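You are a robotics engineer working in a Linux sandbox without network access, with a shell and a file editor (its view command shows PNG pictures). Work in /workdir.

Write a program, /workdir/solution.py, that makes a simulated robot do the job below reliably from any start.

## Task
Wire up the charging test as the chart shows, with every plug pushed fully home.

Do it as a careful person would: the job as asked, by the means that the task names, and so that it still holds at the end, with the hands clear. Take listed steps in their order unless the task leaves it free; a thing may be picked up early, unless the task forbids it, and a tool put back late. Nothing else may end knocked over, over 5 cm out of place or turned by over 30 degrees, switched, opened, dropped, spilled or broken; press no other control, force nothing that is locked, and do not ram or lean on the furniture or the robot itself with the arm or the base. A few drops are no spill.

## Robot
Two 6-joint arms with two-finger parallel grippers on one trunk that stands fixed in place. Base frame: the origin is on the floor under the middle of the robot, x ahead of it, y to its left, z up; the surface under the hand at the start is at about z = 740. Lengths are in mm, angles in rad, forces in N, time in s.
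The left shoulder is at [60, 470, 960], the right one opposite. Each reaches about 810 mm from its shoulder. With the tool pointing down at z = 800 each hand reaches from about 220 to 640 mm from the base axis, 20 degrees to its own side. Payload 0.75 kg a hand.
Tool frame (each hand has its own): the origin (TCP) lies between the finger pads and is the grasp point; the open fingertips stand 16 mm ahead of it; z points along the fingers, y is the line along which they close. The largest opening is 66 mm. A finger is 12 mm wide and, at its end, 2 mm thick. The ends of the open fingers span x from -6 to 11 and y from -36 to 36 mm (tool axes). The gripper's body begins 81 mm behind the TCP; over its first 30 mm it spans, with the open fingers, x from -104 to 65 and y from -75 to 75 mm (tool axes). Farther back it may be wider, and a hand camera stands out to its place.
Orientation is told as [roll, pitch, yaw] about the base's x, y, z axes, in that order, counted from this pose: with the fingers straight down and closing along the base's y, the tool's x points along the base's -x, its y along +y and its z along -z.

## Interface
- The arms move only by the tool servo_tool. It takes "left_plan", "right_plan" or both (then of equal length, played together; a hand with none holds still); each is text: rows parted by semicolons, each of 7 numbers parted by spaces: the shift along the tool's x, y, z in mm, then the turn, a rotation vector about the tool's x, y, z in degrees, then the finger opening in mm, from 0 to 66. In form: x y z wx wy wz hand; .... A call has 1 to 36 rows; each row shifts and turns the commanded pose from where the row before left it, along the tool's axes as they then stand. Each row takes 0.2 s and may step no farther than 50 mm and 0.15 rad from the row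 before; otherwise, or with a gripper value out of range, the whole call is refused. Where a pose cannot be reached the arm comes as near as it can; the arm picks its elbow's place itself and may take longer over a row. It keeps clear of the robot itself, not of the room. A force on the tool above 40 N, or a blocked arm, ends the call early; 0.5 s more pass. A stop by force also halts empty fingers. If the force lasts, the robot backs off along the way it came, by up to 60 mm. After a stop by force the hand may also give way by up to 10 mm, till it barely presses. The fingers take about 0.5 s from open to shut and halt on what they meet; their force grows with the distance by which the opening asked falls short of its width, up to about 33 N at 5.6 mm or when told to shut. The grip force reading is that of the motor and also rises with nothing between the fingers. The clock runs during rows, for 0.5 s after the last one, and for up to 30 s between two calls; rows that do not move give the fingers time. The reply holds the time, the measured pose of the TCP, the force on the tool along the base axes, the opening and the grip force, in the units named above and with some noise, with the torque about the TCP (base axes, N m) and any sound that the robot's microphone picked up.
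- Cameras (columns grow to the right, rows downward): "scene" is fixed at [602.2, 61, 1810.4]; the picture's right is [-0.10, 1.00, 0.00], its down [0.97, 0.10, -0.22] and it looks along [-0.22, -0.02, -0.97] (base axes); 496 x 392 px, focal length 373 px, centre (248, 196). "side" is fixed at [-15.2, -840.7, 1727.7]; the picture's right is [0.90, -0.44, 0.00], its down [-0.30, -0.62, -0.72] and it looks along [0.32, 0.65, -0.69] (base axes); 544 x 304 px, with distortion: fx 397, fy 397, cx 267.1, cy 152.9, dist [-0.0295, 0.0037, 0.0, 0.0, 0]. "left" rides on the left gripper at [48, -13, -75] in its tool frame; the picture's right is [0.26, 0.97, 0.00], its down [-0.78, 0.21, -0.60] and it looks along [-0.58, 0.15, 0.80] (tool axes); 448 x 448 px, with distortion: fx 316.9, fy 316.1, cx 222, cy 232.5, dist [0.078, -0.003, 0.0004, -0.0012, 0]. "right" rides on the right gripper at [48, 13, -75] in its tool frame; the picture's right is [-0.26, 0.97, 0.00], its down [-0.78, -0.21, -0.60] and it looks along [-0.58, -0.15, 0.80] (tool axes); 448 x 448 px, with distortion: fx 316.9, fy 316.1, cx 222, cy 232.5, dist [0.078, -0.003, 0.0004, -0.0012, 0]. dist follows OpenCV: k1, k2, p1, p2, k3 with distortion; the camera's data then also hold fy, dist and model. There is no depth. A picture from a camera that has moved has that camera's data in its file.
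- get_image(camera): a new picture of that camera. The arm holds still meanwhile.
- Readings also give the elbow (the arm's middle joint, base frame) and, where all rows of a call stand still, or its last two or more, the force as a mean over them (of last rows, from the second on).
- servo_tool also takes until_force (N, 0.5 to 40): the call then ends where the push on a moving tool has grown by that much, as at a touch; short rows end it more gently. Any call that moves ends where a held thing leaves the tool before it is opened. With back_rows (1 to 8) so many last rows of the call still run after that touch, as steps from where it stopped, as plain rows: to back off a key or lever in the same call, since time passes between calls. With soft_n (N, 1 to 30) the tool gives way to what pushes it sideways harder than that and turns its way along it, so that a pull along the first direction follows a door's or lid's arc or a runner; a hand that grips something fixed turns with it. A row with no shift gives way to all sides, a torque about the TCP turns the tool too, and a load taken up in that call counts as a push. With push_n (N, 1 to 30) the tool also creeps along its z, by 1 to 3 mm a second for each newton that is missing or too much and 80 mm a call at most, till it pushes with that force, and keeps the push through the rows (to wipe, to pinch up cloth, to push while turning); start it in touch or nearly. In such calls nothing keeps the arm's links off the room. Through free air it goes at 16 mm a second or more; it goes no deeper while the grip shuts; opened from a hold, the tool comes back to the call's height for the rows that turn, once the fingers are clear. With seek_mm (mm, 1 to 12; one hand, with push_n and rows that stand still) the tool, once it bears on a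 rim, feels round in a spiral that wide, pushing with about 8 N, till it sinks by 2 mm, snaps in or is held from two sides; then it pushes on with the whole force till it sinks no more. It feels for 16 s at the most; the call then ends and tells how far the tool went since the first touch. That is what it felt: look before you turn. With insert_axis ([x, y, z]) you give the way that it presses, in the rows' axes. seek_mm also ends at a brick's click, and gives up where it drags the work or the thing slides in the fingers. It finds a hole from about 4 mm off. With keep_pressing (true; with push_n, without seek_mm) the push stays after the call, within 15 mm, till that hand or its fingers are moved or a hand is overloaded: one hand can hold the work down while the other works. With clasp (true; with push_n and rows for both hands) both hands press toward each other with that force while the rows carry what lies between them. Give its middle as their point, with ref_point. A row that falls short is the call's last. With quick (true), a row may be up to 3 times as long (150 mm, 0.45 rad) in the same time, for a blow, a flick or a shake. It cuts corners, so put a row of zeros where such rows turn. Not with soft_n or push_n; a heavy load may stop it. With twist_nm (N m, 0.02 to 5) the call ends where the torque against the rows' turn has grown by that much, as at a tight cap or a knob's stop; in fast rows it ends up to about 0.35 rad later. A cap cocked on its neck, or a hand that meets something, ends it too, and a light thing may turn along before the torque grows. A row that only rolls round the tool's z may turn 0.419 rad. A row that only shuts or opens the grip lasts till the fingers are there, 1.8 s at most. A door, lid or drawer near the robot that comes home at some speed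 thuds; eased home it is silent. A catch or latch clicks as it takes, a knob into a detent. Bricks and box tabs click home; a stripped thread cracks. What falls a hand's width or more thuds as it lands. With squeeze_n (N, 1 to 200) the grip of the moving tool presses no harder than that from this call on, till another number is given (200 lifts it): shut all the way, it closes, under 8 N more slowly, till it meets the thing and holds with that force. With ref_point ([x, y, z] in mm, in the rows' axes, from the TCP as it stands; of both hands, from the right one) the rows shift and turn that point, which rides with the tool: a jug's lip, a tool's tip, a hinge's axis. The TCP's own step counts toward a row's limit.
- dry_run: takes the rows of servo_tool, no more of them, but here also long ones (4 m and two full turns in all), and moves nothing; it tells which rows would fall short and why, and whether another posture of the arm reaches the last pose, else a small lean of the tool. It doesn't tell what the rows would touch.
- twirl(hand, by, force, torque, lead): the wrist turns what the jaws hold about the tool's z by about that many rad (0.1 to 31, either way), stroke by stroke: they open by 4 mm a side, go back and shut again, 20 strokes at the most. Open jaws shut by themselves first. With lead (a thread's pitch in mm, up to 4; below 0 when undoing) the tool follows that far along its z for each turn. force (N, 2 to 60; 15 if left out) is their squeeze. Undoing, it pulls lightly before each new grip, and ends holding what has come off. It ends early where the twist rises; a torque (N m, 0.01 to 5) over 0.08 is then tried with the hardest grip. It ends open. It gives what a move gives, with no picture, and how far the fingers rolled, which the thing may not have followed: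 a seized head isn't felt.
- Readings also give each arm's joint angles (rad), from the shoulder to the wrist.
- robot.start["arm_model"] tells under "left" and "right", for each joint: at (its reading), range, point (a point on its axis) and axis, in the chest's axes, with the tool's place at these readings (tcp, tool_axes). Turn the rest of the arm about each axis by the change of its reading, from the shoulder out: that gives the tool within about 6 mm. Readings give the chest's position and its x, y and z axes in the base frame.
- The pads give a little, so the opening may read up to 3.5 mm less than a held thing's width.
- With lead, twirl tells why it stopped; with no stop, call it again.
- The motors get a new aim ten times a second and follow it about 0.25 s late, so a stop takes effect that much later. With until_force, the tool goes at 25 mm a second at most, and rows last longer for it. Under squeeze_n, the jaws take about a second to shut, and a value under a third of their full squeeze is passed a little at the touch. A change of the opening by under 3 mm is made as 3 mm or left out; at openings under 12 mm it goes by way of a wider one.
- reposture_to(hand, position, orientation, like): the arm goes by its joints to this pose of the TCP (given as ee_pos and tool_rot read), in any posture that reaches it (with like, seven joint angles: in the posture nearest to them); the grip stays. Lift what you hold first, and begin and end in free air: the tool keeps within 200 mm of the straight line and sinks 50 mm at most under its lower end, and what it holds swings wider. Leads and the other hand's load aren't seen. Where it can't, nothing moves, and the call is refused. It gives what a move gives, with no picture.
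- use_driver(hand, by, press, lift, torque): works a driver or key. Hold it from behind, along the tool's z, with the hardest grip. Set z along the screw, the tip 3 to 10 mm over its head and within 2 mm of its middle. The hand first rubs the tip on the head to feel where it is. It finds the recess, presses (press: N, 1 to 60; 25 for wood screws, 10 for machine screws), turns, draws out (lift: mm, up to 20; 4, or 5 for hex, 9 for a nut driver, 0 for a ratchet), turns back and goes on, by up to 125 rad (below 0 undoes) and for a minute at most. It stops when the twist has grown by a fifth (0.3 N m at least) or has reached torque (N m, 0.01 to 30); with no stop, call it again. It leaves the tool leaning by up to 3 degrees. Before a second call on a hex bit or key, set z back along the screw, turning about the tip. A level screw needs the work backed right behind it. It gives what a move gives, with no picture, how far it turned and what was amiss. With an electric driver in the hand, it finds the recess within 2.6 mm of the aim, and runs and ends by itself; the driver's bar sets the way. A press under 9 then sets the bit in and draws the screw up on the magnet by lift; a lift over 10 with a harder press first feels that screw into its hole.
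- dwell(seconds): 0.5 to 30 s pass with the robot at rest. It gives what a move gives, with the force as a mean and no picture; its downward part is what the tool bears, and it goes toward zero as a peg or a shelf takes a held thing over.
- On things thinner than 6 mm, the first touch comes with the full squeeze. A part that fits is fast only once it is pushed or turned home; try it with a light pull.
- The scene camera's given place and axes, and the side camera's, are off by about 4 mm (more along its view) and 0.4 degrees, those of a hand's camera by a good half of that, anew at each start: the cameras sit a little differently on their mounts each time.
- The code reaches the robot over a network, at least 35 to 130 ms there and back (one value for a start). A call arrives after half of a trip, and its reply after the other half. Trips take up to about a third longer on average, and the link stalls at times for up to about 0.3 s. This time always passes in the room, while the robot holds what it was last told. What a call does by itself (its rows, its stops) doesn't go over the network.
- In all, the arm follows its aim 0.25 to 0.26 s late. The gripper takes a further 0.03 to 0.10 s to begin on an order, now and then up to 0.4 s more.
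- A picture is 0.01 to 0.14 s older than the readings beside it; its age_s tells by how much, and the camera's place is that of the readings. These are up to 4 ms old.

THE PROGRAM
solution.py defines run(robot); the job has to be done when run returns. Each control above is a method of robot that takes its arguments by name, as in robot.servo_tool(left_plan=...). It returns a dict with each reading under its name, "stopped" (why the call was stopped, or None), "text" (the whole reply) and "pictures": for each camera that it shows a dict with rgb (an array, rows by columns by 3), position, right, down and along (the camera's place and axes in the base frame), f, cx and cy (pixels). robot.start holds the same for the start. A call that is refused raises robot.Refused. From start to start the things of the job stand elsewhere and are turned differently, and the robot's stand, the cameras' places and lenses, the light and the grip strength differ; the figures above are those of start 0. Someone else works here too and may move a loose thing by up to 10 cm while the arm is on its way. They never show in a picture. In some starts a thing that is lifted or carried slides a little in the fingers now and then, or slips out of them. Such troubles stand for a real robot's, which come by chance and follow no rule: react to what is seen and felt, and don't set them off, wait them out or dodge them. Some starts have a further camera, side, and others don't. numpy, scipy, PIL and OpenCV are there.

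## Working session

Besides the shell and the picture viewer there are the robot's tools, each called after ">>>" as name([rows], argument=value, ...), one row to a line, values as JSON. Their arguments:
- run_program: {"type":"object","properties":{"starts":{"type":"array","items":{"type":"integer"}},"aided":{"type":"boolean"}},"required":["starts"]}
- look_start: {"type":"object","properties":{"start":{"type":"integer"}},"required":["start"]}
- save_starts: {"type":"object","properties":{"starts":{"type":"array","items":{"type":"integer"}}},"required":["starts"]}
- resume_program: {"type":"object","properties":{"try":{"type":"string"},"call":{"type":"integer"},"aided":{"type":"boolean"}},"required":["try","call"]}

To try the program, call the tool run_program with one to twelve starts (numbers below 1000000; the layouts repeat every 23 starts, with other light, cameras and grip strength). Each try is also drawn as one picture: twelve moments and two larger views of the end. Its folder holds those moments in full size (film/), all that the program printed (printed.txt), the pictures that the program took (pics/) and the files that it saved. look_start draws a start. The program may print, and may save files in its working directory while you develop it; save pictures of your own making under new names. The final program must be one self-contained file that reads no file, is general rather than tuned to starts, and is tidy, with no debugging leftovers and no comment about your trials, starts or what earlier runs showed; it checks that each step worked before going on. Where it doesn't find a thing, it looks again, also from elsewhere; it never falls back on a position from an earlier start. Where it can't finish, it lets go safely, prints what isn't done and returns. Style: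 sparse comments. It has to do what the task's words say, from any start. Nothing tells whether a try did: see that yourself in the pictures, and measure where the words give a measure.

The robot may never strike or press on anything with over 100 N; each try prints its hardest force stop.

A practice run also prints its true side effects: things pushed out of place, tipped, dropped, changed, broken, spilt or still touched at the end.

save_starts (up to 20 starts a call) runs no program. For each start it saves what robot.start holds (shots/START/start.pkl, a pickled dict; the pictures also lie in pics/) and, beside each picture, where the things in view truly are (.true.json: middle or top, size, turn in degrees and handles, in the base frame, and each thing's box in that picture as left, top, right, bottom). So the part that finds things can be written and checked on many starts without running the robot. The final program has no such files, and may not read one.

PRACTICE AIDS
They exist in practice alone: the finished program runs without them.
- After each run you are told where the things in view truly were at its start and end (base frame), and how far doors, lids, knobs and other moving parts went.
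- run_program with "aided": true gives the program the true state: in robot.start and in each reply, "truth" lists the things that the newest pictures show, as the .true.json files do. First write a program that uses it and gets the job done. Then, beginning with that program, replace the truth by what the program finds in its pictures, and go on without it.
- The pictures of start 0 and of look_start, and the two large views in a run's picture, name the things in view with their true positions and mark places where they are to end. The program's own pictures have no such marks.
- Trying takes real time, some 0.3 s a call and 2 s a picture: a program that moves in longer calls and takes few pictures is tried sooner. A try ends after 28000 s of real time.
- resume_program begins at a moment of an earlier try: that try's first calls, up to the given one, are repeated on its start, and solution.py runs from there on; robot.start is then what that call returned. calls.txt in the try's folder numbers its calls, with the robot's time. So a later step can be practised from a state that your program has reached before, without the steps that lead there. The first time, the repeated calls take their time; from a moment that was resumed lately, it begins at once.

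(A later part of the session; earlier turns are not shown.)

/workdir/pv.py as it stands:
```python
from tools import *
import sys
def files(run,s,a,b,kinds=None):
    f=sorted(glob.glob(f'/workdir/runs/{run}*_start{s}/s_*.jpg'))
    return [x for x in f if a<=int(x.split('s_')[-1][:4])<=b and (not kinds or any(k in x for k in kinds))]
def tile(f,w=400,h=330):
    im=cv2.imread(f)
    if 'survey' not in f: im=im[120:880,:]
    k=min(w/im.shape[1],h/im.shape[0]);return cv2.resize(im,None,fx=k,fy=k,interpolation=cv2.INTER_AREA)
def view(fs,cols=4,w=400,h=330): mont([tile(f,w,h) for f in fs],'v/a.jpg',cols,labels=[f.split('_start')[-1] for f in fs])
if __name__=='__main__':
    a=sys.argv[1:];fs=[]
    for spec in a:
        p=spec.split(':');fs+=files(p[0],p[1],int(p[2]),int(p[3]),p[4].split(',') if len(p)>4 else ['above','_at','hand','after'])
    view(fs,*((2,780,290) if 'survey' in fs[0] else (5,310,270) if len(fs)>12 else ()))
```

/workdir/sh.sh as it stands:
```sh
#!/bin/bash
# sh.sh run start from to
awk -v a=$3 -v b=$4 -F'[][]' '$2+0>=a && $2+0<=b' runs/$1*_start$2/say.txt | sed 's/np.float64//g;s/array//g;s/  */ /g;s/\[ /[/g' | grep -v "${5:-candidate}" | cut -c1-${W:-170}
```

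View /workdir/v/a.png

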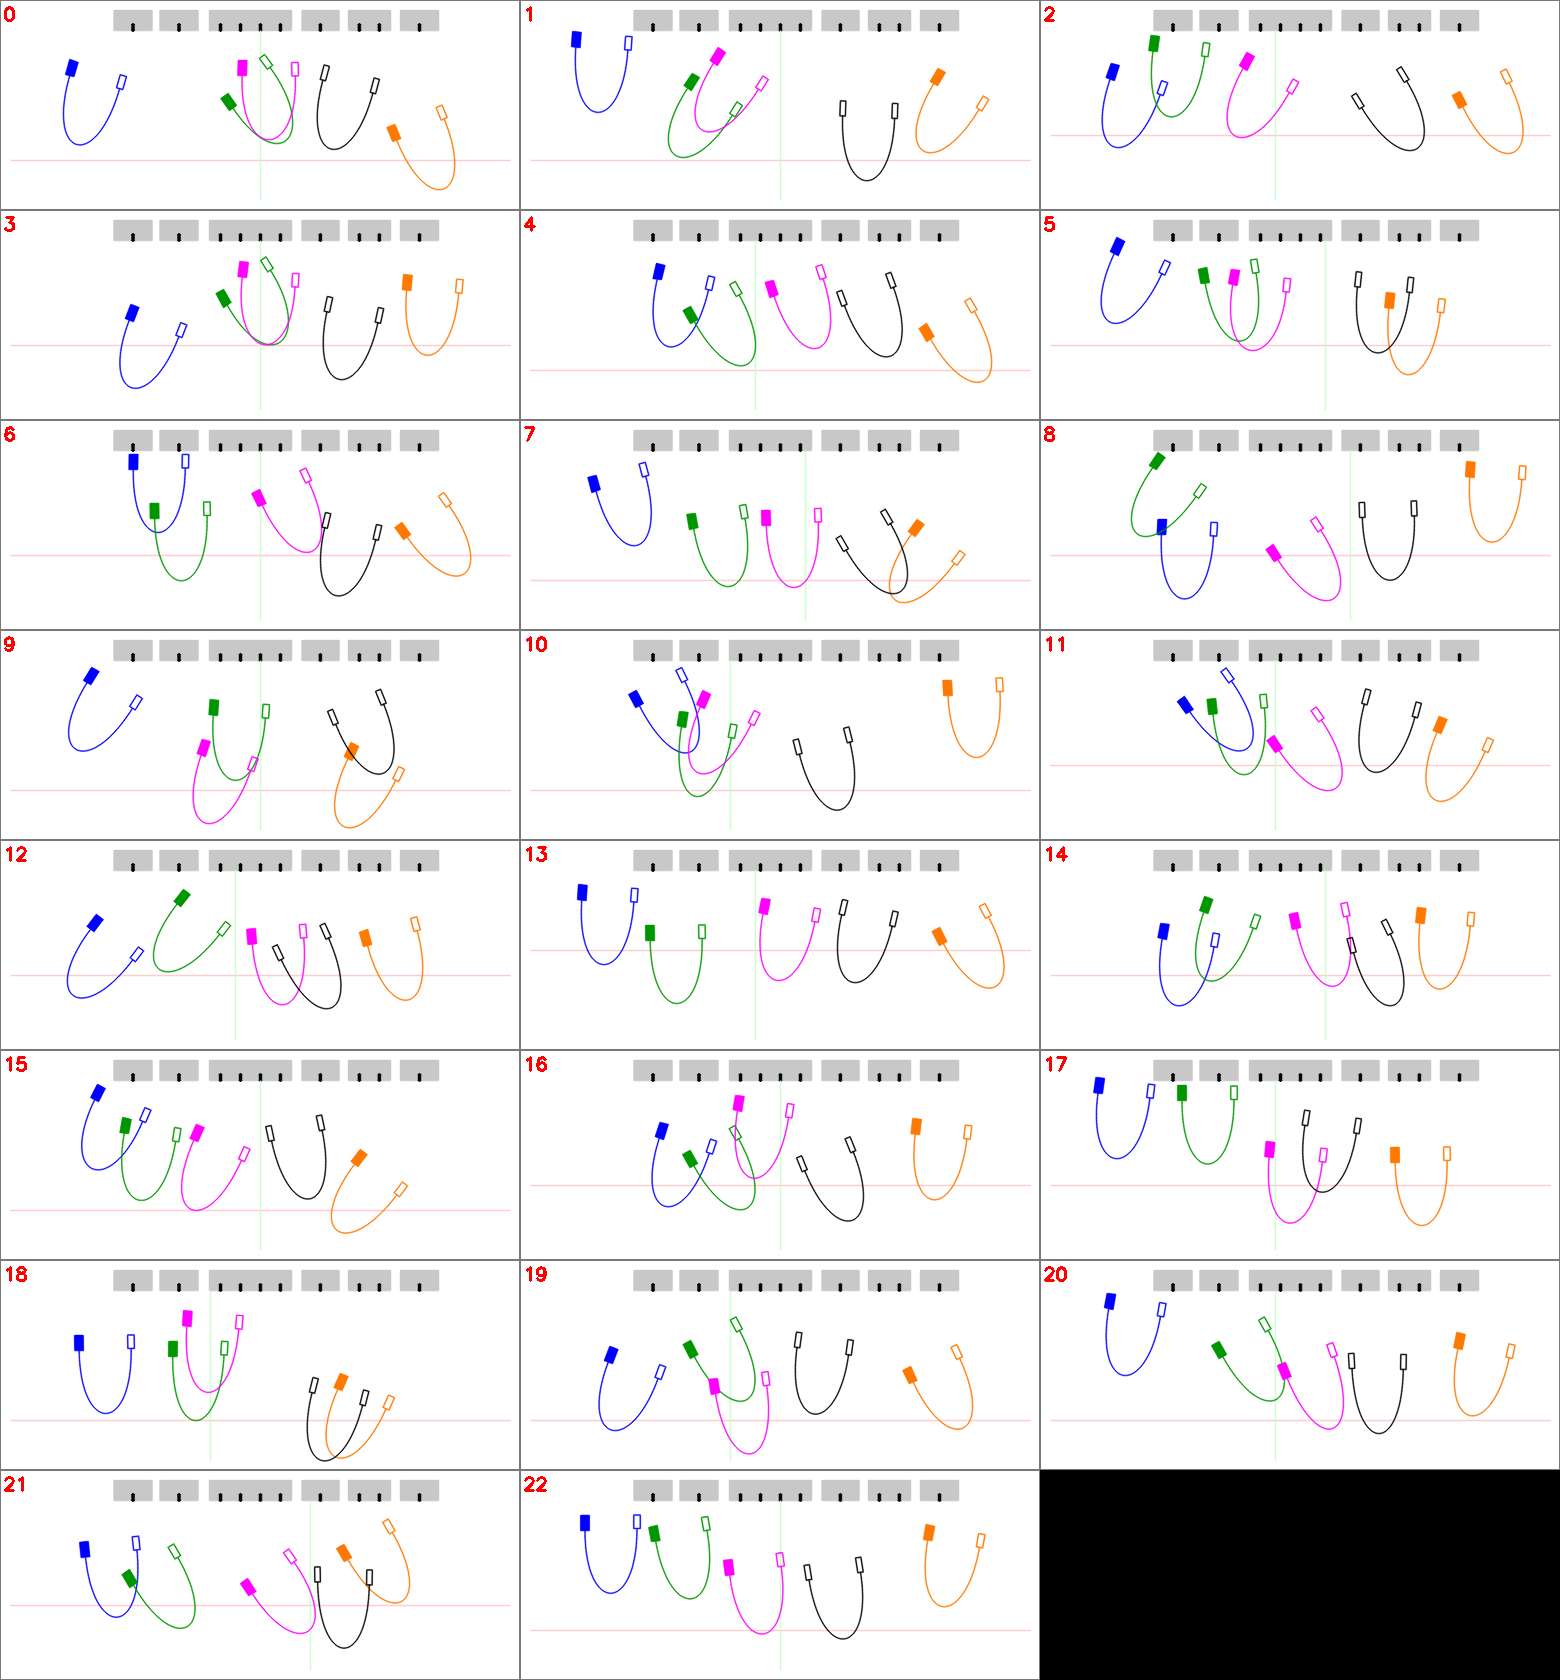

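```bash
cd /workdir && ./sh.sh 015 7 276 339 "candidate\|hand \|absorb" | head -70
```

```text
[276] gap GREEN phone 0.93 0.79 [-0.89 -0.81 -0.3 -0.03 -0.4 1.47]
[276] gap HUB 1 0.86 0.69 [-0.76 0.33 -0.12 -0.18 0.05 -0.51]
[276] gap HUB 2 0.78 0.66 [-0.98 0.63 -0.21 -0.02 -0.1 -0.78]
[276] gap HUB 3 0.95 0.66 [-0.72 0.52 -0.08 -0.03 0.18 -0.75]
[276] gap RED phone 0.96 0.75 [0.37 0.03 -0.1 -0.02 0.09 0.22]
[276] ===== ('HUB 3', 'METER IN')
[276] lead ('HUB 3', 0, 1.0) (([-122., -77.]), -29, 0.97) cost -29 margin 104 [(291.0), (291.0)]
[276] lead (([-155., -271.]), -36, 0.84) (([-215., -355.]), -36, 0.79) cost 9 margin 66 [(294.0), (294.0)]
[276] pick right narrow [-122. -77.46 3.77] tilt 32 0 rating 0.55 -2 7 False [1.11 0.85 0.95 -0.59 1.37 1.75]
[278] above 0.89 True [0.13 -0.77 0.01 -0.87 0.96 -2.87]
[284] at miss 0.6 share 0.89 [0.02 -0.08 0.18 -0.27 -0.18 0.31] [0.23 0.04 -0.52 -0.14 -0.02 0.12]
[285] width 11.9 13.0
[293] tap 0 aim [0. 0.] drift [0. 0.] from [-4.76 1.13 0.23] landed [1.1 -0.44 0.6 ] [-11.1 -1.6 0.9]
[294] seen [0.98 -0.07 0.76]
[296] tap 1 aim [0. -0.1] drift [-0.22 0.3 ] from [-4.3 -2.47 -1.37] landed [0.68 -0.31 0.78] [-15.7 -4.9 1.2]
[297] seen [0.66 -0.17 0.83]
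[299] tap 2 aim [0. -0.2] drift [-0.38 0.74] from [-4.15 -0.99 -1.46] landed [0.58 0.47 0.96] [-13.8 -3.6 0.8]
[300] seen [0.62 0.55 0.99]
[302] tap 3 aim [0. -0.2] drift [-0.15 1.32] from [-4.25 -0.78 -1.16] landed [-0.7 0.22 -0.98] [-14.2 -1.2 2.1]
[303] seen [-0.81 0.48 -1.31]
[305] tap 4 aim [0. -0.2] drift [-0.03 0.93] from [-5.08 -0.11 -3.76] landed [0.55 1.26 0.54] [-14.6 -4.9 0.9]
[306] seen [0.78 1.35 0.7 ]
[308] tap 5 aim [0. -0.2] drift [0.59 1.3 ] from [-5.24 -2.57 -2.85] landed [0.77 1. 0.75] [-12.9 -2.9 1.2]
[309] seen [0.83 1.3 0.9 ]
[311] tap 6 aim [0. -0.2] drift [1.1 1.78] from [-4.33 -1.79 -1.39] landed [-0.26 -0.3 -0.91] [-16. -3.8 3.9]
[312] seen [-0.48 -0.2 -1.31]
[314] tap 7 aim [0. -0.2] drift [0.95 1.42] from [-4.83 -2.59 -4.28] landed [1.14 0.87 0.2 ] [-12.3 -3.3 1.3]
[315] seen [1.27 1.01 0.72]
[317] tap 8 aim [0. -0.2] drift [1.38 1.62] from [-5.79 -0.73 -1.78] landed [-0.3 -2.26 0.33] [-15.5 -5.3 0.9]
[318] seen [-0.47 -2.26 -0.22]
[320] tap 9 aim [0. -0.2] drift [0.25 1.89] from [-4.56 -2.34 -4. ] landed [1.37 0.94 0.12] [-10.6 -0.7 0.5]
[321] seen [1.37 1.16 0.72]
[323] tap 10 aim [0. -0.2] drift [0.72 2.05] from [-3.98 -0.1 -0.67] landed [0.84 1.26 1.07] [-14.8 -4.6 3.5]
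[324] seen [0.82 1.24 1.01]
[326] tap 11 aim [0. -0.2] drift [1.35 2.68] from [-4.18 -1.1 -1.58] landed [-0.54 -2.25 -2.35] [-13.9 -1.1 2.3]
[327] seen [-0.8 -2.14 -3.06]
[329] tap 12 aim [0. -0.2] drift [0.23 1.61] from [-5.03 -1.91 -5.04] landed [1.03 -0.21 -0.42] [-13.2 -3.6 0.9]
[330] seen [1.19 -0.16 0.41]
[332] tap 13 aim [0. -0.3] drift [0.12 1.5 ] from [-4.71 0.98 -1.2 ] landed [-0.41 -0.75 -1.25] [-14.2 -3.3 3.5]
[333] seen [-0.47 -0.68 -1.67]
[335] tap 14 aim [0. -0.3] drift [-0.25 1.02] from [-5.53 -3.12 -4.95] landed [1.28 -0.35 -0.53] [-11.2 -2.6 0.3]
[336] seen [1.24 -0.24 0.15]
[338] tap 15 aim [0.2 -0.4] drift [-0.43 0.91] from [-5.11 0.44 -1.61] landed [0.33 1.05 0.35] [-17.8 -6.6 2. ]
[339] seen [0.44 1.03 0.34]
[339] TROUBLE the plug does not go in
```

```bash
cd /workdir && ./sh.sh 015 7 363 388 "candidate\|absorb" ; ./sh.sh 015 7 448 475 "candidate\|absorb"; ./sh.sh 015 7 655 675 "candidate\|absorb"
```

```text
[363] gap GREEN phone 1.00 0.79 [-1.07 -0.74 0.29 0. 0.61 0.52]
[363] gap HUB 1 0.90 0.73 [-0.29 0.77 -0.08 0.53 0.27 0.17]
[363] gap HUB 2 1.00 0.66 [-1. 0.82 -0.12 0.45 0.64 -0.03]
[363] gap HUB 3 1.00 0.68 [-0.45 -0.46 -0.05 -0.29 0.78 0.28]
[363] gap RED phone 1.00 0.73 [0.35 -0.32 -0.02 -0.07 0.16 0.02]
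[363] ===== ('HUB 3', 'METER IN')
[363] lead ('HUB 3', 0, 1.0) (([-97., -201.]), -40, 0.97) cost -30 margin 105 [(288.0), (297.0)]
[363] lead (([-155., -271.]), -36, 0.96) (([-215., -355.]), -36, 0.83) cost 4 margin 71 [(294.0), (294.0)]
[363] pick right narrow [-96.95 -201.28 3.73] tilt 40 0 rating 0.65 1 7 False [0.99 0.63 1.43 -0.76 1.25 2. ]
[366] above 0.91 True [0.46 -0.68 -0.12 -1.51 0.34 -3.24]
[373] at miss 0.9 share 0.86 [-0.21 0.29 0.46 0.03 0.05 1.45] [-0.32 -0.07 0.88 -0.02 0.18 -0.07]
[374] width 11.9 13.0
[375] hand 0.89 [0.07 -0.05 0.4 -0.08 -0.15 0.08] w 11.9
[378] hand 0.85 [-0. 0.06 -0.25 -0.01 0. -0.12] w 11.9
[380] hand 0.85 [0.05 0. 0.04 0.03 -0.38 -0.02] w 11.9
[382] tap 0 aim [0. 0.] drift [0. 0.] from [-4.47 -0.33 0.63] landed [1.73 0.16 0.54] [-11.9 -0.9 1.8]
[383] press 15 [3.26 -0.68 0.6 ] [-19. -4.7 2.6]
[384] REPLY None ['heard: snap']
[384] press 19 [6.66 -0.83 0.66] [-18. -0.3 -2.2]
[388] gap METER IN 0.98 1.00 [0.32 -0.28 -0.33 -0.43 -0.16 -1.14]
[388] SEATED METER IN
[448] gap GREEN phone 0.93 0.79 [-0.92 -0.67 -0.27 -0.22 -0.71 1.97]
[448] gap HUB 1 0.90 0.69 [-0.67 0.36 -0.11 -0.13 0.04 -0.56]
[448] gap HUB 2 0.81 0.66 [-0.99 0.7 -0.25 -0.03 -0.03 -0.68]
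[448] gap HUB 3 0.97 0.64 [-0.76 -0.44 -0.03 -0.3 0.12 0.33]
[448] gap METER IN 0.88 0.87 [-0.42 -0.05 -0.06 0.22 0.05 0.35]
[448] gap METER OUT 0.95 0.87 [-0.39 -0.45 -0.04 -0.19 0.09 -0.33]
[448] gap RED phone 0.93 0.75 [0.28 0.12 -0.07 -0.03 -0. 0.35]
[448] ===== ('METER OUT', 'YELLOW phone')
[448] lead ('METER OUT', 0, 1.0) (([-207., -356.]), -76, 0.79) cost -34 margin 109 [(291.0), (291.0)]
[448] pick right narrow [-207.43 -355.78 3.83] tilt 40 0 rating 0.65 -2 7 False [0.92 0.32 1.97 2.58 -1.4 -0.62]
[451] above 0.85 True [0.61 -0.78 0.21 -0.6 -0.54 -0.63]
[455] at miss 0.1 share 0.66 [0.09 -0.02 0.21 0.09 -0.14 1.41] [0.01 0.07 0.08 -0.1 -0.07 -0.28]
[456] width 11.9 13.0
[457] hand 0.94 [0.06 -0.06 0.3 -0.17 0.02 0.11] w 11.9
[460] hand 1.00 [-0.14 0.01 -0.23 -0.23 -1.23 0.08] w 11.9
[462] hand 1.00 [0.07 -0.01 0.08 0.03 0.23 -0.01] w 11.9
[464] tap 0 aim [0. 0.] drift [0. 0.] from [-4.86 0. -1.42] landed [1.3 -0.22 -0.03] [-12.7 -2.3 2.1]
[465] hand 0.94 [0.06 -0. 0.12 0.04 -1.41 0.03] w 11.9
[465] seen [1.39 -0.01 0.66]
[467] tap 1 aim [0. -0.2] drift [-0.11 -0.01] from [-4.48 -0.08 -1.32] landed [-0.37 0.15 -1.14] [-15.5 -2. 3.9]
[468] hand 0.94 [0.04 0.01 0.06 0.02 0.19 0.07] w 11.9
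[468] seen [-0.27 0.17 -1.29]
[470] tap 2 aim [0. -0.1] drift [-0.03 -0.48] from [-4.63 0.04 -1.16] landed [1.4 0.82 0.55] [-13.1 -0.9 2.5]
[471] hand 1.00 [0. -0. -0.01 0.02 -0.26 -0. ] w 11.9
[471] seen [1.65 0.85 0.72]
[473] tap 3 aim [0. -0.2] drift [0.37 -0.16] from [-3.05 0.63 0.33] landed [0.28 -0.32 0.17] [-13.3 -2.3 1.9]
[474] hand 0.94 [0.05 -0.02 0.11 -0.02 -1.04 -0.07] w 11.9
[474] seen [0.38 -0.34 0.54]
[655] tap 3 aim [0. -0.3] drift [1.27 0.57] from [-0.92 0.91 0.79] landed [1.13 0.73 0.83] [-12.6 -0.7 4.5]
[656] hand 0.94 [0.01 -0.01 0.01 -0.01 0.08 0.07] w 11.9
[656] seen [1.18 0.72 0.77]
[658] tap 4 aim [-0.1 -0.3] drift [1.64 1.13] from [-2.04 0.49 0.87] landed [0.5 0.62 1.07] [-16.6 -2.9 2.8]
[659] hand 0.94 [0.01 -0.03 0.01 0. 0.11 0.1 ] w 11.9
[659] seen [0.67 0.72 0.96]
[661] tap 5 aim [-0.1 -0.3] drift [2. 1.82] from [0.07 0.74 0.88] landed [0.8 0.58 0.94] [-18.3 -3.6 5.4]
[662] hand 0.94 [0.02 -0.01 0.04 0. 0.19 0.09] w 11.9
[662] seen [0.79 0.72 0.92]
[664] tap 6 aim [-0.1 -0.3] drift [2.34 2.44] from [0.17 0.8 0.95] landed [0.98 0.62 0.85] [-17. -2.1 7.2]
[665] hand 0.94 [0. -0. -0.01 -0.02 -0.04 0.09] w 11.9
[665] seen [0.94 0.76 0.94]
[667] tap 7 aim [-0.1 -0.3] drift [2.7 3. ] from [0.45 0.88 1.01] landed [1.29 0.72 1.16] [-18.1 -2.5 7.3]
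[668] hand 0.94 [0.03 0. 0.06 0.01 0.14 0.08] w 11.9
[668] seen [1.2 0.78 1.05]
[670] REPLY None ['heard: snap']
[670] tap 8 aim [-0.1 -0.3] drift [3. 3.] from [0.54 0.99 1.26] landed [3.1 0.66 1.21] [-12.9 -1. 4.8]
[674] gap YELLOW phone 1.00 0.67 [-0.3 0.02 -0.2 -0.46 -1.13 -0.46]
[674] SEATED YELLOW phone
```

```bash
cd /workdir && grep -l seek_mm src/*.py src_old/* *.py runs/*/calls.txt 2>/dev/null; grep -h "seek_mm" src/*.py src_old/* runs/*/calls.txt 2>/dev/null | cut -c1-220 | head; for s in 0 2 7; do echo == $s; grep "  tap\|SEATED\|does not go" runs/015_start$s/say.txt | awk '/tap/{n++;next}{print n, $0; n=0}' | cut -c1-50 | tr '\n' ';'; echo; done; cat src/x4.py | head -100
```

```text
src/x2.py
src_old/x2.py
    r=arm.send([],rest=2,push_n=20,seek_mm=4,insert_axis=held[1][:,0].tolist());log('seek',err(),arm.force,r['clock'])
    r=arm.send([],rest=2,push_n=20,seek_mm=4,insert_axis=held[1][:,0].tolist());log('seek',err(),arm.force,r['clock'])
== 0
1 [60] SEATED HUB 1;1 [135] SEATED GREEN phone;1 [173] SEATED HUB 2;1 [213] SEATED RED phone;1 [356] SEATED METER IN;1 [398] SEATED METER OUT;1 [442] SEATED YELLOW phone;1 [483] SEATED SUPPLY OUT;1 [658] SEATED HUB IN;1 [695] SEATED HUB 3;2 [796] SEATED METER OUT;
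== 2
1 [59] SEATED HUB 1;1 [101] SEATED GREEN phone;1 [141] SEATED HUB 2;2 [186] SEATED RED phone;1 [244] SEATED GREEN phone;2 [325] SEATED METER IN;3 [372] SEATED HUB 3;3 [418] SEATED METER OUT;1 [460] SEATED YELLOW phone;1 [503] SEATED SUPPLY OUT;16 [605] SEATED HUB IN;
== 7
2 [62] SEATED HUB 1;9 [123] SEATED GREEN phone;1 [165] SEATED HUB 2;2 [211] SEATED RED phone;4 [262] SEATED HUB 3;16 [339] TROUBLE the plug does not go in;1 [388] SEATED METER IN;2 [431] SEATED METER OUT;16 [510] TROUBLE the plug does not go in;16 [601] TROUBLE the plug does not go in;9 [674] SEATED YELLOW phone;1 [735] SEATED SUPPLY OUT;1 [850] SEATED HUB IN;


def true_row(robot):
    ph=[t for t in robot.start['truth'] if 'phone' in t['name']][0]['centre']
    return np.array([round((ph[0]-11)/50)*50+11-74,[ph[1]-k for k in (163,255,-318) if abs((ph[1]-k+25)%50-25)<2][0],740,0])
def travel(arm,pose,then=()):
    high=lambda p:(np.r_[p[0][:2],max(p[0][2],130)],p[1])
    opts=[(arm.ease([pose,*then],q),q) for q in arm.postures(high(pose))]
    way=[high(arm.pose()),high(pose)];end=arm.line(way)[-1]
    if arm.ease(way)>0.08 and any(e>0.1 and norm(q-end)<.1 for e,q in opts): arm.move(*way,pose,rest=1)
    else:
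        e,q=max(opts,key=lambda o:o[0]);log('swing',e,q)
        arm.move(way[0]);arm.swing(q);arm.move(pose,rest=1)
def park(arm): travel(arm,(np.array([-220,380*arm.side,200.]),lean(-5)))
def boot(robot):
    cell=Cell(robot);B=cell.belief;B.x[:4]=true_row(robot);B.doubt[:4,:4]=np.diag([.5,.5,.5,.001])**2
    B.doubt[10,10]=100;B.x[10]=-13
    for h,arm in cell.arms.items():
        arm.mount,share=find_mount(View(robot.start['pictures'][h]),arm.mount,arm.width);log(h,arm.mount[0],share)
    for h,arm in cell.arms.items():
        for p,t,y in (([-200,100,180],10,0),([-130,150,90],35,-.3),([-100,230,70],40,.2)):
            travel(arm,(np.array(p)*[1,arm.side,1.],lean(t,y*arm.side)))
            v=cell.frame(arm,cell.picture(h));B.absorb(v,arm);log(np.degrees(B.x[B.OFFSET[h]]))
        park(arm)
    return cell
def true_plugs(cell,reply):
    out=[]
    for t in reply['truth']:
        if 'plug' in t['name']:
            k=t['name'].split()[0];R=turn(math.radians(t['yaw']+90));out.append((k,(np.array(t['centre'])-cell.belief.x[:3]-R[:,0]*PLUGS[k][2]/2,R),t['tilt'],t['foot_top_z']))
    return out
def show(d): return d*[1,1,1,57.3,57.3,57.3]
def inhand(cell,arm,k,held,doubt,name):
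    v=cell.frame(arm,cell.picture(arm.name));B=cell.belief
    T=arm.pose();pl=chain(T,held)
    pl2,_,share=fit_plug(v,k,pl,np.diag(doubt**2),(6,4,3,2,2))
    log(name,'share %.2f'%share,show(gap(pl2,pl)),'w',arm.width);held=chain(inverse(T),pl2);pts=plug_outline(v,k,pl2)[0]
    snap(v,name,[pts[v.shows(v.project(pts))]])
    v.cover(plug_corners(k,pl2),3);B.absorb(v,arm)
    return held
def job(cell,h,k,pl,name):
    arm=cell.arms[h];B=cell.belief;half=PLUGS[k][0];log('=====',h,k,name,pl[0],math.degrees(heading(pl[1])))
    G=(np.array([-2,0,-0.2])-lean(40)@PINCH,lean(40));pl=(np.r_[pl[0][:2],half[2]],pl[1]);T=chain(pl,G)
    Q=lambda d:chain(shifted(B.socket(name),-EX*(d+half[0]+PLUGS[k][2])),G)
    arm.opening=2*half[1]+14
    travel(arm,shifted(T,EZ*28),[T,shifted(Q(30),EZ*25),Q(0)])
    v=cell.frame(arm,cell.picture(h));B.absorb(v,arm)
    p2,_,share=fit_plug(v,k,pl,np.diag(spread([4,4,.6],[1,.4,10])**2),(5,4,3,2,2),search=25);log('table',share,show(gap(p2,pl)))
    snap(v,'above',[plug_outline(v,k,p2)[0]]);pl=(p2[0],turn(heading(p2[1])));T=chain(pl,G)
    arm.settle(shifted(T,EZ*8),within=1.2);arm.move(T,step=3);log('miss',arm.settle(T,tries=2,within=1),show(gap(arm.pose(),T)),arm.force)
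    v=cell.frame(arm,cell.picture(h));p2,_,share=fit_plug(v,k,pl,np.diag(spread([1,1,.7],[1,.4,2])**2),(4,3,2,2));log('at',share,show(gap(p2,pl)))
    snap(v,'at',[plug_outline(v,k,p2)[0]])
    held=chain(inverse(arm.pose()),p2)
    arm.grip(0,3);log('w',arm.width,arm.force)
    held=(held[0]*[1,0,1],rod(EY*unrod(held[1]@lean(40))[1])@lean(40).T)
    held=inhand(cell,arm,k,held,spread([.7,.7,.7],[2,.5,2]),'shut')
    G=inverse(held)
    arm.move(shifted(T,EZ*50),shifted(Q(30),EZ*25),Q(25),rest=1)
    held=inhand(cell,arm,k,held,spread([.5,.5,.5],[1,2,1]),'pre');G=inverse(held)
    arm.settle(Q(4),within=1)
    held=inhand(cell,arm,k,held,spread([.2,.2,.2],[.5,.5,.5]),'pre');G=inverse(held)
    tip=held[0]+held[1][:,0]*(half[0]+PLUGS[k][2]);log('held',held[0],tip)
    def err(): T=arm.pose();return np.r_[T[0]+T[1]@tip-B.socket(name)[0],np.degrees(gap(T,Q(0))[3:])]
    nose=PLUGS[k][2];reach=half[0]+nose
    def look(name):
        nonlocal held,G,tip
        held=inhand(cell,arm,k,held,spread([.2,.2,.2],[.5,1.5,.5]),name);G=inverse(held);tip=held[0]+held[1][:,0]*reach;log('   seen',err(),tip)
    log('settle',arm.settle(Q(2),tip,within=.6,tries=6,axes=(.3,1,1)),err())
    arm.move(Q(-1),step=1,learn=False);log('touch',err(),arm.force)
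    arm.move(Q(-err()[0]-.3),push=EX*3,ramp=2);log('push3',err(),arm.force);look('touch');x0=err()[0]
    for R in (.6,1,1.4,1.8,2.2,2.6,3,3.5):
        if err()[0]>3: break
        d=-err()[0]-.3
        arm.move(*[shifted(Q(d),np.array([0,R*math.cos(a),R*math.sin(a)])) for a in np.arange(10)*math.pi/4],Q(d),push=EX*4);log('dither',R,err(),arm.force)
    look('dither')
    if err()[0]>2.5:
        for F in range(6,34,3):
            c=cell.clicks;T=arm.pose()
            r=arm.move(shifted(T,EX*1),push=EX*F,ramp=2);log(F,err(),arm.force,arm.width)
            if r['stopped'] or 'heard' in r['text']: break
        look('in');arm.move(arm.pose(),ramp=4);log('relaxed',err(),arm.force);look('relaxed')
    else:
        arm.move(Q(10),ramp=2);arm.move(shifted(T,EZ*40),shifted(T,EZ*3))
    arm.grip(2*half[1]+10,2);arm.move(shifted(arm.pose(),np.array([-10,0,30])),rest=1);v=cell.frame(arm,cell.picture(h));B.absorb(v,arm)
    pl=shifted(B.socket(name),-EX*half[0]);p2,_,share=fit_plug(v,k,pl,np.diag(spread([4,.5,.5],[1,1,1])**2),(5,4,3,2,2),search=15);log('after',share,show(gap(p2,pl)));snap(v,'after',[plug_outline(v,k,p2)[0]])
    park(arm)
def run(robot):
    cell=boot(robot)
    for h,idx,name in (('left',1,'RED phone'),('left',0,'HUB 2'),('right',8,'SUPPLY OUT'),('right',9,'HUB IN'),('right',7,'YELLOW phone'),('right',6,'METER OUT')):
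        r=cell.call('get_image',camera='scene');P=true_plugs(cell,r);log(*[(p[0],p[1][0].round(),round(math.degrees(heading(p[1][1]))),*p[2:]) for p in P],sep='\n')
        cv2.imwrite('s_%04d_scene.jpg'%len(REC),r['pictures']['scene']['rgb'][...,::-1])
        job(cell,h,P[idx][0],P[idx][1],name)
```

```bash
cd /workdir && grep -l "seek" runs/*/say.txt runs/*/printed.txt runs/*/calls.txt 2>/dev/null; grep -h -B3 -A3 "seek" runs/00*/say.txt runs/00*/printed.txt | cut -c1-260 | head -50; grep -h "dither\|touch\|push3" runs/01[0-2]*/say.txt | cut -c1-140 | head -70
```

```text
runs/010_start0/say.txt
[97] REPLY stopped in row 2 (left hand): it sank and bears again, or is held from two sides; the commanded pose is now the measured one ['th
[195] REPLY stopped in row 2 (left hand): the force on the tool passed its limit at 40 N (the readings are from after the stop); the command
[291] REPLY None ['the right tool went since the first touch: [0.4, 0.7, -2.2]']
[39] touch [ 1.06 -1.39  0.56 -0.27 -0.1   0.  ] [-7.9  4.1  6.5]
[40] push3 [ 1.51 -1.49  0.57 -0.02 -0.11  0.16] [-10.9   1.4   6.3]
[41] touch share 1.00 [-0.   -0.04 -0.03 -0.01  0.4  -0.05] w 11.9
[42] dither 0.6 [ 1.35 -1.22  0.49 -0.01 -0.1  -0.05] [-8.1  3.1  3.8]
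[43] dither 1 [ 2.03 -1.52  0.39 -0.19 -0.1  -0.32] [-11.3   3.    5.6]
[44] dither 1.4 [ 1.73 -1.36  0.39 -0.19 -0.09 -0.2 ] [-8.   2.   4.1]
[45] dither 1.8 [ 2.11 -1.46  0.29 -0.03 -0.05  0.28] [-11.9   5.1   4.6]
[46] dither 2.2 [ 2.   -1.49  0.13  0.05  0.12  0.06] [-12.4   4.6   4.4]
[47] dither 2.6 [ 1.8  -1.32 -0.13  0.05 -0.04  0.01] [-9.1  2.3  4.4]
[48] dither 3 [ 1.38 -1.1  -0.12  0.13 -0.08 -0.2 ] [-9.6  2.7  4.6]
[49] dither 3.5 [ 1.23  0.08 -0.07  0.26 -0.24  0.08] [-10.8   3.8   5.7]
[50] dither share 1.00 [ 0.04 -0.    0.12 -0.02 -0.95  0.  ] w 11.9
[83] touch [-0.56 -0.78  0.22  0.13 -0.06 -0.16] [-6.3  8.3  1.8]
[84] push3 [ 0.48 -0.7  -0.05 -0.36  0.16  0.07] [ 1.2 -4.4 -2.1]
[85] touch share 1.00 [-0.03  0.08 -0.05  0.01  0.18  0.09] w 15.9
[86] dither 0.6 [ 1.81  0.06  0.17  0.24 -0.06 -0.32] [-7.3  5.8  1.5]
[87] dither 1 [ 2.11 -0.15  0.16  0.16 -0.06 -0.28] [-2.8 -0.2  0.2]
[88] dither 1.4 [ 2.06 -0.26  0.12  0.25  0.12 -0.44] [-8.1  5.8  2.1]
[89] dither 1.8 [ 2.12 -0.43  0.03  0.34  0.24 -0.38] [-10.8   9.4   3.3]
[90] dither 2.2 [ 2.12 -0.31  0.15  0.35 -0.   -0.66] [-9.8  7.7  0.7]
[91] dither 2.6 [ 1.81 -0.25  0.07 -0.04  0.11 -0.36] [-5.8  2.4 -0.5]
[92] dither 3 [ 1.7   0.15  0.06  0.28  0.11 -0.06] [-10.4   9.1   1.4]
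[93] dither 3.5 [ 1.97  0.1   0.06  0.28 -0.07 -0.11] [-8.4  8.3  1.3]
[94] dither share 1.00 [-0.04  0.03 -0.06 -0.01 -0.02  0.23] w 15.7
[121] touch [ 1.08  0.21  0.12 -0.33 -0.29  0.01] [-6.  -4.5  2.7]
[122] push3 [ 1.99 -0.35  0.47 -0.02 -0.06 -0.03] [ 0.   4.7 -2.6]
[123] touch share 0.80 [-0.01  0.01 -0.05  0.04  0.62 -0.  ] w 9.9
[124] dither 0.6 [ 3.56 -0.    0.46 -0.1  -0.19  0.07] [-0.6  5.  -1.8]
[125] dither share 1.00 [-0.04 -0.03 -0.12  0.01  1.52 -0.05] w 9.9
[161] touch [ 0.39  0.12  2.14  0.24  0.02 -0.18] [-5.7 -6.3  2.1]
[162] push3 [ 2.16 -0.08  1.64  0.08 -0.01  0.11] [-5.3 -2.   0.6]
[163] touch share 1.00 [-0.    0.   -0.   -0.02  0.04  0.01] w 9.9
[164] dither 0.6 [ 2.92 -0.57  0.01  0.2  -0.11 -0.21] [ 1.3  6.8 -3.5]
[165] dither 1 [ 3.65 -0.62  0.01 -0.17  0.03  0.06] [ 2.   8.4 -2.9]
[166] dither share 0.73 [ 0.03 -0.01  0.1   0.04 -1.18  0.  ] w 9.9
[206] touch [ 0.11  0.52  0.44  0.25  0.05 -0.29] [-7.3 -2.3  2.8]
[207] push3 [ 1.92  0.36  1.13  0.07 -0.52  0.  ] [-5.  -1.   2.4]
[208] touch share 1.00 [-0.01  0.04 -0.06 -0.01  0.42 -0.03] w 11.9
[209] dither 0.6 [ 4.51 -1.9   1.27  0.03 -0.39 -0.11] [2.4 0.7 0.2]
[210] dither share 1.00 [-0.    0.01 -0.04 -0.05  0.2   0.04] w 11.9
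[255] touch [ 0.42 -0.13 -0.68 -0.17 -0.08  0.23] [-7.  -3.7  3.2]
[256] push3 [ 0.93 -0.13 -0.48  0.06  0.17  0.07] [-3.3 -0.5 -3.4]
[257] touch share 1.00 [ 0.02 -0.03  0.04 -0.05  0.05 -0.13] w 15.9
[258] dither 0.6 [ 1.16 -0.32 -0.4  -0.12  0.07  0.21] [-3.1  0.2 -0.3]
[259] dither 1 [ 1.15 -0.42 -0.55 -0.3   0.13  0.46] [-2.  -0.2  1.1]
[260] dither 1.4 [ 1.93 -0.07 -0.49 -0.13 -0.04  0.44] [-2.2  0.6  2. ]
[261] dither 1.8 [ 1.98 -0.07 -0.42  0.01  0.05  0.08] [-3.9  0.6  1.5]
[262] dither 2.2 [ 2.35  0.01 -0.57  0.08 -0.16  0.11] [-5.   0.9  3.8]
[263] dither 2.6 [ 3.12  0.41 -0.55  0.07 -0.21  0.28] [-2.4  2.4  1.8]
[264] dither share 1.00 [ 0.06  0.04  0.12  0.06 -0.66 -0.17] w 15.7
```

```bash
cd /workdir && ./sh.sh 015 7 474 510 "candidate\|hand \|absorb\|seen" | head -70;  ./sh.sh 015 2 522 605 "candidate\|hand \|absorb\|seen\|gap" | head -70
```

```text
[476] tap 4 aim [0. -0.3] drift [0.21 0.02] from [-3.2 -0.23 -0.29] landed [0.59 0.88 -0.18] [-13.5 -2.2 3.5]
[479] tap 5 aim [0. -0.3] drift [0.65 0.08] from [-2. 1.75 0.84] landed [0.41 1.22 0.65] [-16.1 -4.2 5.4]
[482] tap 6 aim [0. -0.3] drift [1.26 0.56] from [-3.69 0.46 -0.29] landed [-0.64 -0.09 -2.29] [-16.6 -3.3 4.3]
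[485] tap 7 aim [0. -0.3] drift [1.22 -0.44] from [-6.11 -1.83 -3.1 ] landed [0.83 0.88 -0.1 ] [-13.3 -2.5 2.6]
[488] tap 8 aim [-0.1 -0.3] drift [1.66 -0.34] from [-5.46 -1.2 -2.28] landed [-0.52 -2.23 -1.63] [-17. -3.5 2.6]
[491] tap 9 aim [-0.1 -0.3] drift [0.59 -1. ] from [-4.03 -0.53 -2.81] landed [1.17 1.19 2.25] [-11.1 0. -2.5]
[494] tap 10 aim [-0.1 -0.3] drift [1.24 0.27] from [-1.41 0.84 0.73] landed [-0.44 0.93 -2.49] [-20.1 -2.7 5.5]
[497] tap 11 aim [-0.1 -0.3] drift [1.75 -0.82] from [-5.39 -1.62 -3.88] landed [0.96 -0.41 1.72] [-10. -0.5 -4. ]
[500] tap 12 aim [-0.1 -0.3] drift [1.59 0.19] from [-4.29 -2.15 -1.45] landed [-0.42 -1.35 -1.24] [-14.5 -2.6 1.4]
[503] tap 13 aim [-0.1 -0.3] drift [0.97 -0.28] from [-4.82 -2. -2.59] landed [0.97 -0.52 -0.31] [-11.5 -1.8 1.9]
[506] tap 14 aim [0. -0.3] drift [0.76 -0.29] from [-5.56 -0.62 -1.51] landed [-0.48 0.92 -1.38] [-17.3 -3.2 3.5]
[509] tap 15 aim [0. -0.3] drift [1.22 -0.83] from [-4.81 -1.32 -3.48] landed [1.4 -0.21 1.97] [-10.2 0.2 -1.6]
[510] TROUBLE the plug does not go in
[522] ===== ('SUPPLY OUT', 'HUB IN')
[522] lead ('SUPPLY OUT', 0, 1.0) (([-128., -59.]), 30, 0.92) cost -34 margin 78 [(288.0), (291.0)]
[522] pick right round [-127.63 -59.41 5.46] tilt 40 0 rating 0.65 -2 7 True [1.02 0.23 2.11 2.02 -0.35 -1.63]
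[524] above 0.95 True [0.46 -0.27 -0.19 -1.38 -0.75 0.02]
[531] at miss 1.0 share 0.96 [-0.12 -0.18 0.12 0.19 0.21 0.18] [-0.38 0.5 0.76 0.08 0.02 -0.2 ]
[532] width 9.8 11.0
[540] tap 0 aim [0. 0.] drift [0. 0.] from [-3.27 -4.18 -3. ] landed [7.69 -6.69 1.31] [-10.8 -5.1 0.6]
[541] press 15 [7.93 -6.65 1.25] [-20.8 -6.2 2.1]
[542] press 19 [8.1 -6.47 1.15] [-26.2 -8.5 2. ]
[543] press 23 [8.35 -6.17 1.02] [-32.7 -8.6 3.9]
[544] REPLY stopped in row 3 (right hand): the arm was blocked; the commanded pose is now the measured one ['stopped in row 3 (right hand): the arm was blocked; the comma
[544] press 27 [7.52 -5.54 1.03] [0.1 -0.2 1.2]
[547] tap 1 aim [0. 0.] drift [-3. 0.65] from [-2.11 8.27 7.6 ] landed [1.19 7.25 7.03] [-11.5 -3.8 1.5]
[550] tap 2 aim [0. 0.] drift [0.62 3. ] from [-1.81 3.02 2.95] landed [0.26 4.61 5.45] [-13.5 -2.5 0.5]
[553] tap 3 aim [0. 0.] drift [2.93 3. ] from [-0.93 -1.87 -0.61] landed [1.47 0.66 2.36] [-12.5 -2.2 -2.2]
[556] tap 4 aim [0. 0.] drift [3. 3.] from [-1.64 -1.53 0.41] landed [1.64 0.16 2.11] [-13.8 -6. -3.6]
[557] press 15 [4.33 0.07 3.56] [-18.8 -5.3 -3.7]
[558] press 19 [4.63 0.38 4.06] [-22.8 -4.4 -3.8]
[559] press 23 [5.14 0.59 4.66] [-28.6 -7.2 -2.5]
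[560] REPLY stopped in row 3 (right hand): the arm was blocked; the commanded pose is now the measured one ['stopped in row 3 (right hand): the arm was blocked; the comma
[560] press 27 [5.22 0.61 5.11] [-2. -0.9 1.9]
[563] tap 5 aim [0. 0.] drift [3. 3.] from [2.7 0.43 11.98] landed [2.71 0.69 11.32] [-19.1 -9. 9.8]
[564] press 15 [2.56 0.68 11.5 ] [-17.4 -4.1 -2.9]
[565] press 19 [2.61 0.66 11.5 ] [-22.9 -5.9 -3.3]
[568] tap 6 aim [0. 0.] drift [3. 3.] from [-0.85 0.39 8.78] landed [-0.46 0.92 8.5 ] [-20. -9.3 9.6]
[571] tap 7 aim [0. 0.] drift [3. 3.] from [1.48 1.01 12.72] landed [1.61 1.52 10.15] [-23. -11.9 12.1]
[572] press 15 [1.97 1.04 10.07] [-19.4 -4.1 -1.4]
[573] press 19 [2.14 1.01 10.13] [-22.1 -4.6 -2.3]
[576] tap 8 aim [0. 0.] drift [3. 3.] from [0.94 0.85 12.12] landed [1.39 1.21 11.66] [-22.6 -13.3 13. ]
[579] tap 9 aim [0. 0.] drift [3. 3.] from [0.35 1.18 11.96] landed [0.6 1.35 11.63] [-18.2 -7.3 9.4]
[582] tap 10 aim [0. 0.] drift [3. 3.] from [0.88 1.11 13.3 ] landed [1.31 1.17 12.73] [-22.3 -12. 10.8]
[585] tap 11 aim [0. 0.] drift [3. 3.] from [-0.12 1.01 11.75] landed [1.15 1.4 11.23] [-19.4 -7.3 10.4]
[588] tap 12 aim [0. 0.] drift [3. 3.] from [-1.07 2.47 9.64] landed [-0.74 3.15 5.39] [-17. -4.3 3.7]
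[591] tap 13 aim [0. 0.] drift [3. 3.] from [-4.24 0.66 -1.06] landed [-0.15 5.67 4. ] [-15.4 -3.2 0.2]
[594] tap 14 aim [0. 0.] drift [3. 3.] from [-3.81 -1.69 -0.58] landed [0.17 0.79 4.24] [-17.3 -6.1 2.5]
[597] tap 15 aim [0. 0.] drift [3. 3.] from [-5.76 1.2 -1.82] landed [2.42 2.61 5.55] [-10.4 -1.1 -2.2]
[598] press 15 [3.38 2.7 5.41] [-16.8 -2.7 -5.1]
[599] press 19 [4.84 2.67 5.53] [-23.1 -7.9 -3.2]
[600] press 23 [5.38 2.86 5.64] [-26.4 -6.5 -3.6]
[601] REPLY None ['heard: snap']
[601] press 27 [9.8 2.95 8.19] [-27.7 -3.9 -3.6]
[605] SEATED HUB IN
```

```bash
cd /workdir && ./sh.sh 015 2 530 566 "candidate\|gap" | cut -c1-150; python3 pv.py 015:2:522:575
```

```text
[531] at miss 1.0 share 0.96 [-0.12 -0.18 0.12 0.19 0.21 0.18] [-0.38 0.5 0.76 0.08 0.02 -0.2 ]
[532] width 9.8 11.0
[533] hand 1.00 [0.17 0.06 0.56 -0.15 -0.15 0.51] w 9.8
[533] absorb right n 65 blur 0.9 share 0.58
[536] hand 1.00 [0.02 0.04 0.09 -0.07 -0.51 -0.18] w 9.8
[536] absorb right n 169 blur 1.3 share 0.63
[538] hand 0.56 [-0. 0. -0. -0. -0.01 -0.02] w 9.8
[538] hand 0.56 [6.36 0.4 1.08 0.12 -3.9 1.61] w 9.8
[540] tap 0 aim [0. 0.] drift [0. 0.] from [-3.27 -4.18 -3. ] landed [7.69 -6.69 1.31] [-10.8 -5.1 0.6]
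[541] press 15 [7.93 -6.65 1.25] [-20.8 -6.2 2.1]
[542] press 19 [8.1 -6.47 1.15] [-26.2 -8.5 2. ]
[543] press 23 [8.35 -6.17 1.02] [-32.7 -8.6 3.9]
[544] REPLY stopped in row 3 (right hand): the arm was blocked; the commanded pose is now the measured one ['stopped in row 3 (right hand): the arm wa
[544] press 27 [7.52 -5.54 1.03] [0.1 -0.2 1.2]
[545] hand 0.18 [0. -0.03 0.01 0. 0.14 0.01] w 9.8
[545] hand 1.00 [-5.99 -0.36 -1.09 -0.13 2.36 -1.78] w 9.8
[545] absorb right n 153 blur 1.4 share 0.64
[545] seen [1.36 -6.59 -1.1 ]
[547] tap 1 aim [0. 0.] drift [-3. 0.65] from [-2.11 8.27 7.6 ] landed [1.19 7.25 7.03] [-11.5 -3.8 1.5]
[548] hand 1.00 [-0.01 -0.02 -0.01 -0. 0.06 -0.03] w 9.8
[548] absorb right n 229 blur 1.4 share 0.57
[548] seen [1.11 7.26 7.08]
[550] tap 2 aim [0. 0.] drift [0.62 3. ] from [-1.81 3.02 2.95] landed [0.26 4.61 5.45] [-13.5 -2.5 0.5]
[551] hand 0.84 [-0. 0.02 -0.01 0. -0.01 -0.1 ] w 9.8
[551] absorb right n 234 blur 1.2 share 0.56
[551] seen [0.32 4.56 5.58]
[553] tap 3 aim [0. 0.] drift [2.93 3. ] from [-0.93 -1.87 -0.61] landed [1.47 0.66 2.36] [-12.5 -2.2 -2.2]
[554] hand 1.00 [-0. -0.03 -0.02 -0.03 0.88 0.08] w 9.8
[554] absorb right n 206 blur 1.0 share 0.63
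[554] seen [1.37 0.76 1.96]
[556] tap 4 aim [0. 0.] drift [3. 3.] from [-1.64 -1.53 0.41] landed [1.64 0.16 2.11] [-13.8 -6. -3.6]
[557] press 15 [4.33 0.07 3.56] [-18.8 -5.3 -3.7]
[558] press 19 [4.63 0.38 4.06] [-22.8 -4.4 -3.8]
[559] press 23 [5.14 0.59 4.66] [-28.6 -7.2 -2.5]
[560] REPLY stopped in row 3 (right hand): the arm was blocked; the commanded pose is now the measured one ['stopped in row 3 (right hand): the arm wa
[560] press 27 [5.22 0.61 5.11] [-2. -0.9 1.9]
[561] hand 0.21 [-0.01 0.03 -0.01 0.01 -0.23 -0.05] w 9.8
[561] hand 0.90 [-0.85 0.01 2.05 0.68 -10.6 -0.31] w 9.8
[561] absorb right n 197 blur 1.4 share 0.63
[561] seen [3.93 0.48 11.83]
[563] tap 5 aim [0. 0.] drift [3. 3.] from [2.7 0.43 11.98] landed [2.71 0.69 11.32] [-19.1 -9. 9.8]
[564] press 15 [2.56 0.68 11.5 ] [-17.4 -4.1 -2.9]
[565] press 19 [2.61 0.66 11.5 ] [-22.9 -5.9 -3.3]
[566] hand 0.86 [0. 0.15 -0.11 -0.03 2.64 -0.2 ] w 9.8
[566] absorb right n 203 blur 1.5 share 0.55
[566] seen [2.42 0.68 10.35]
```

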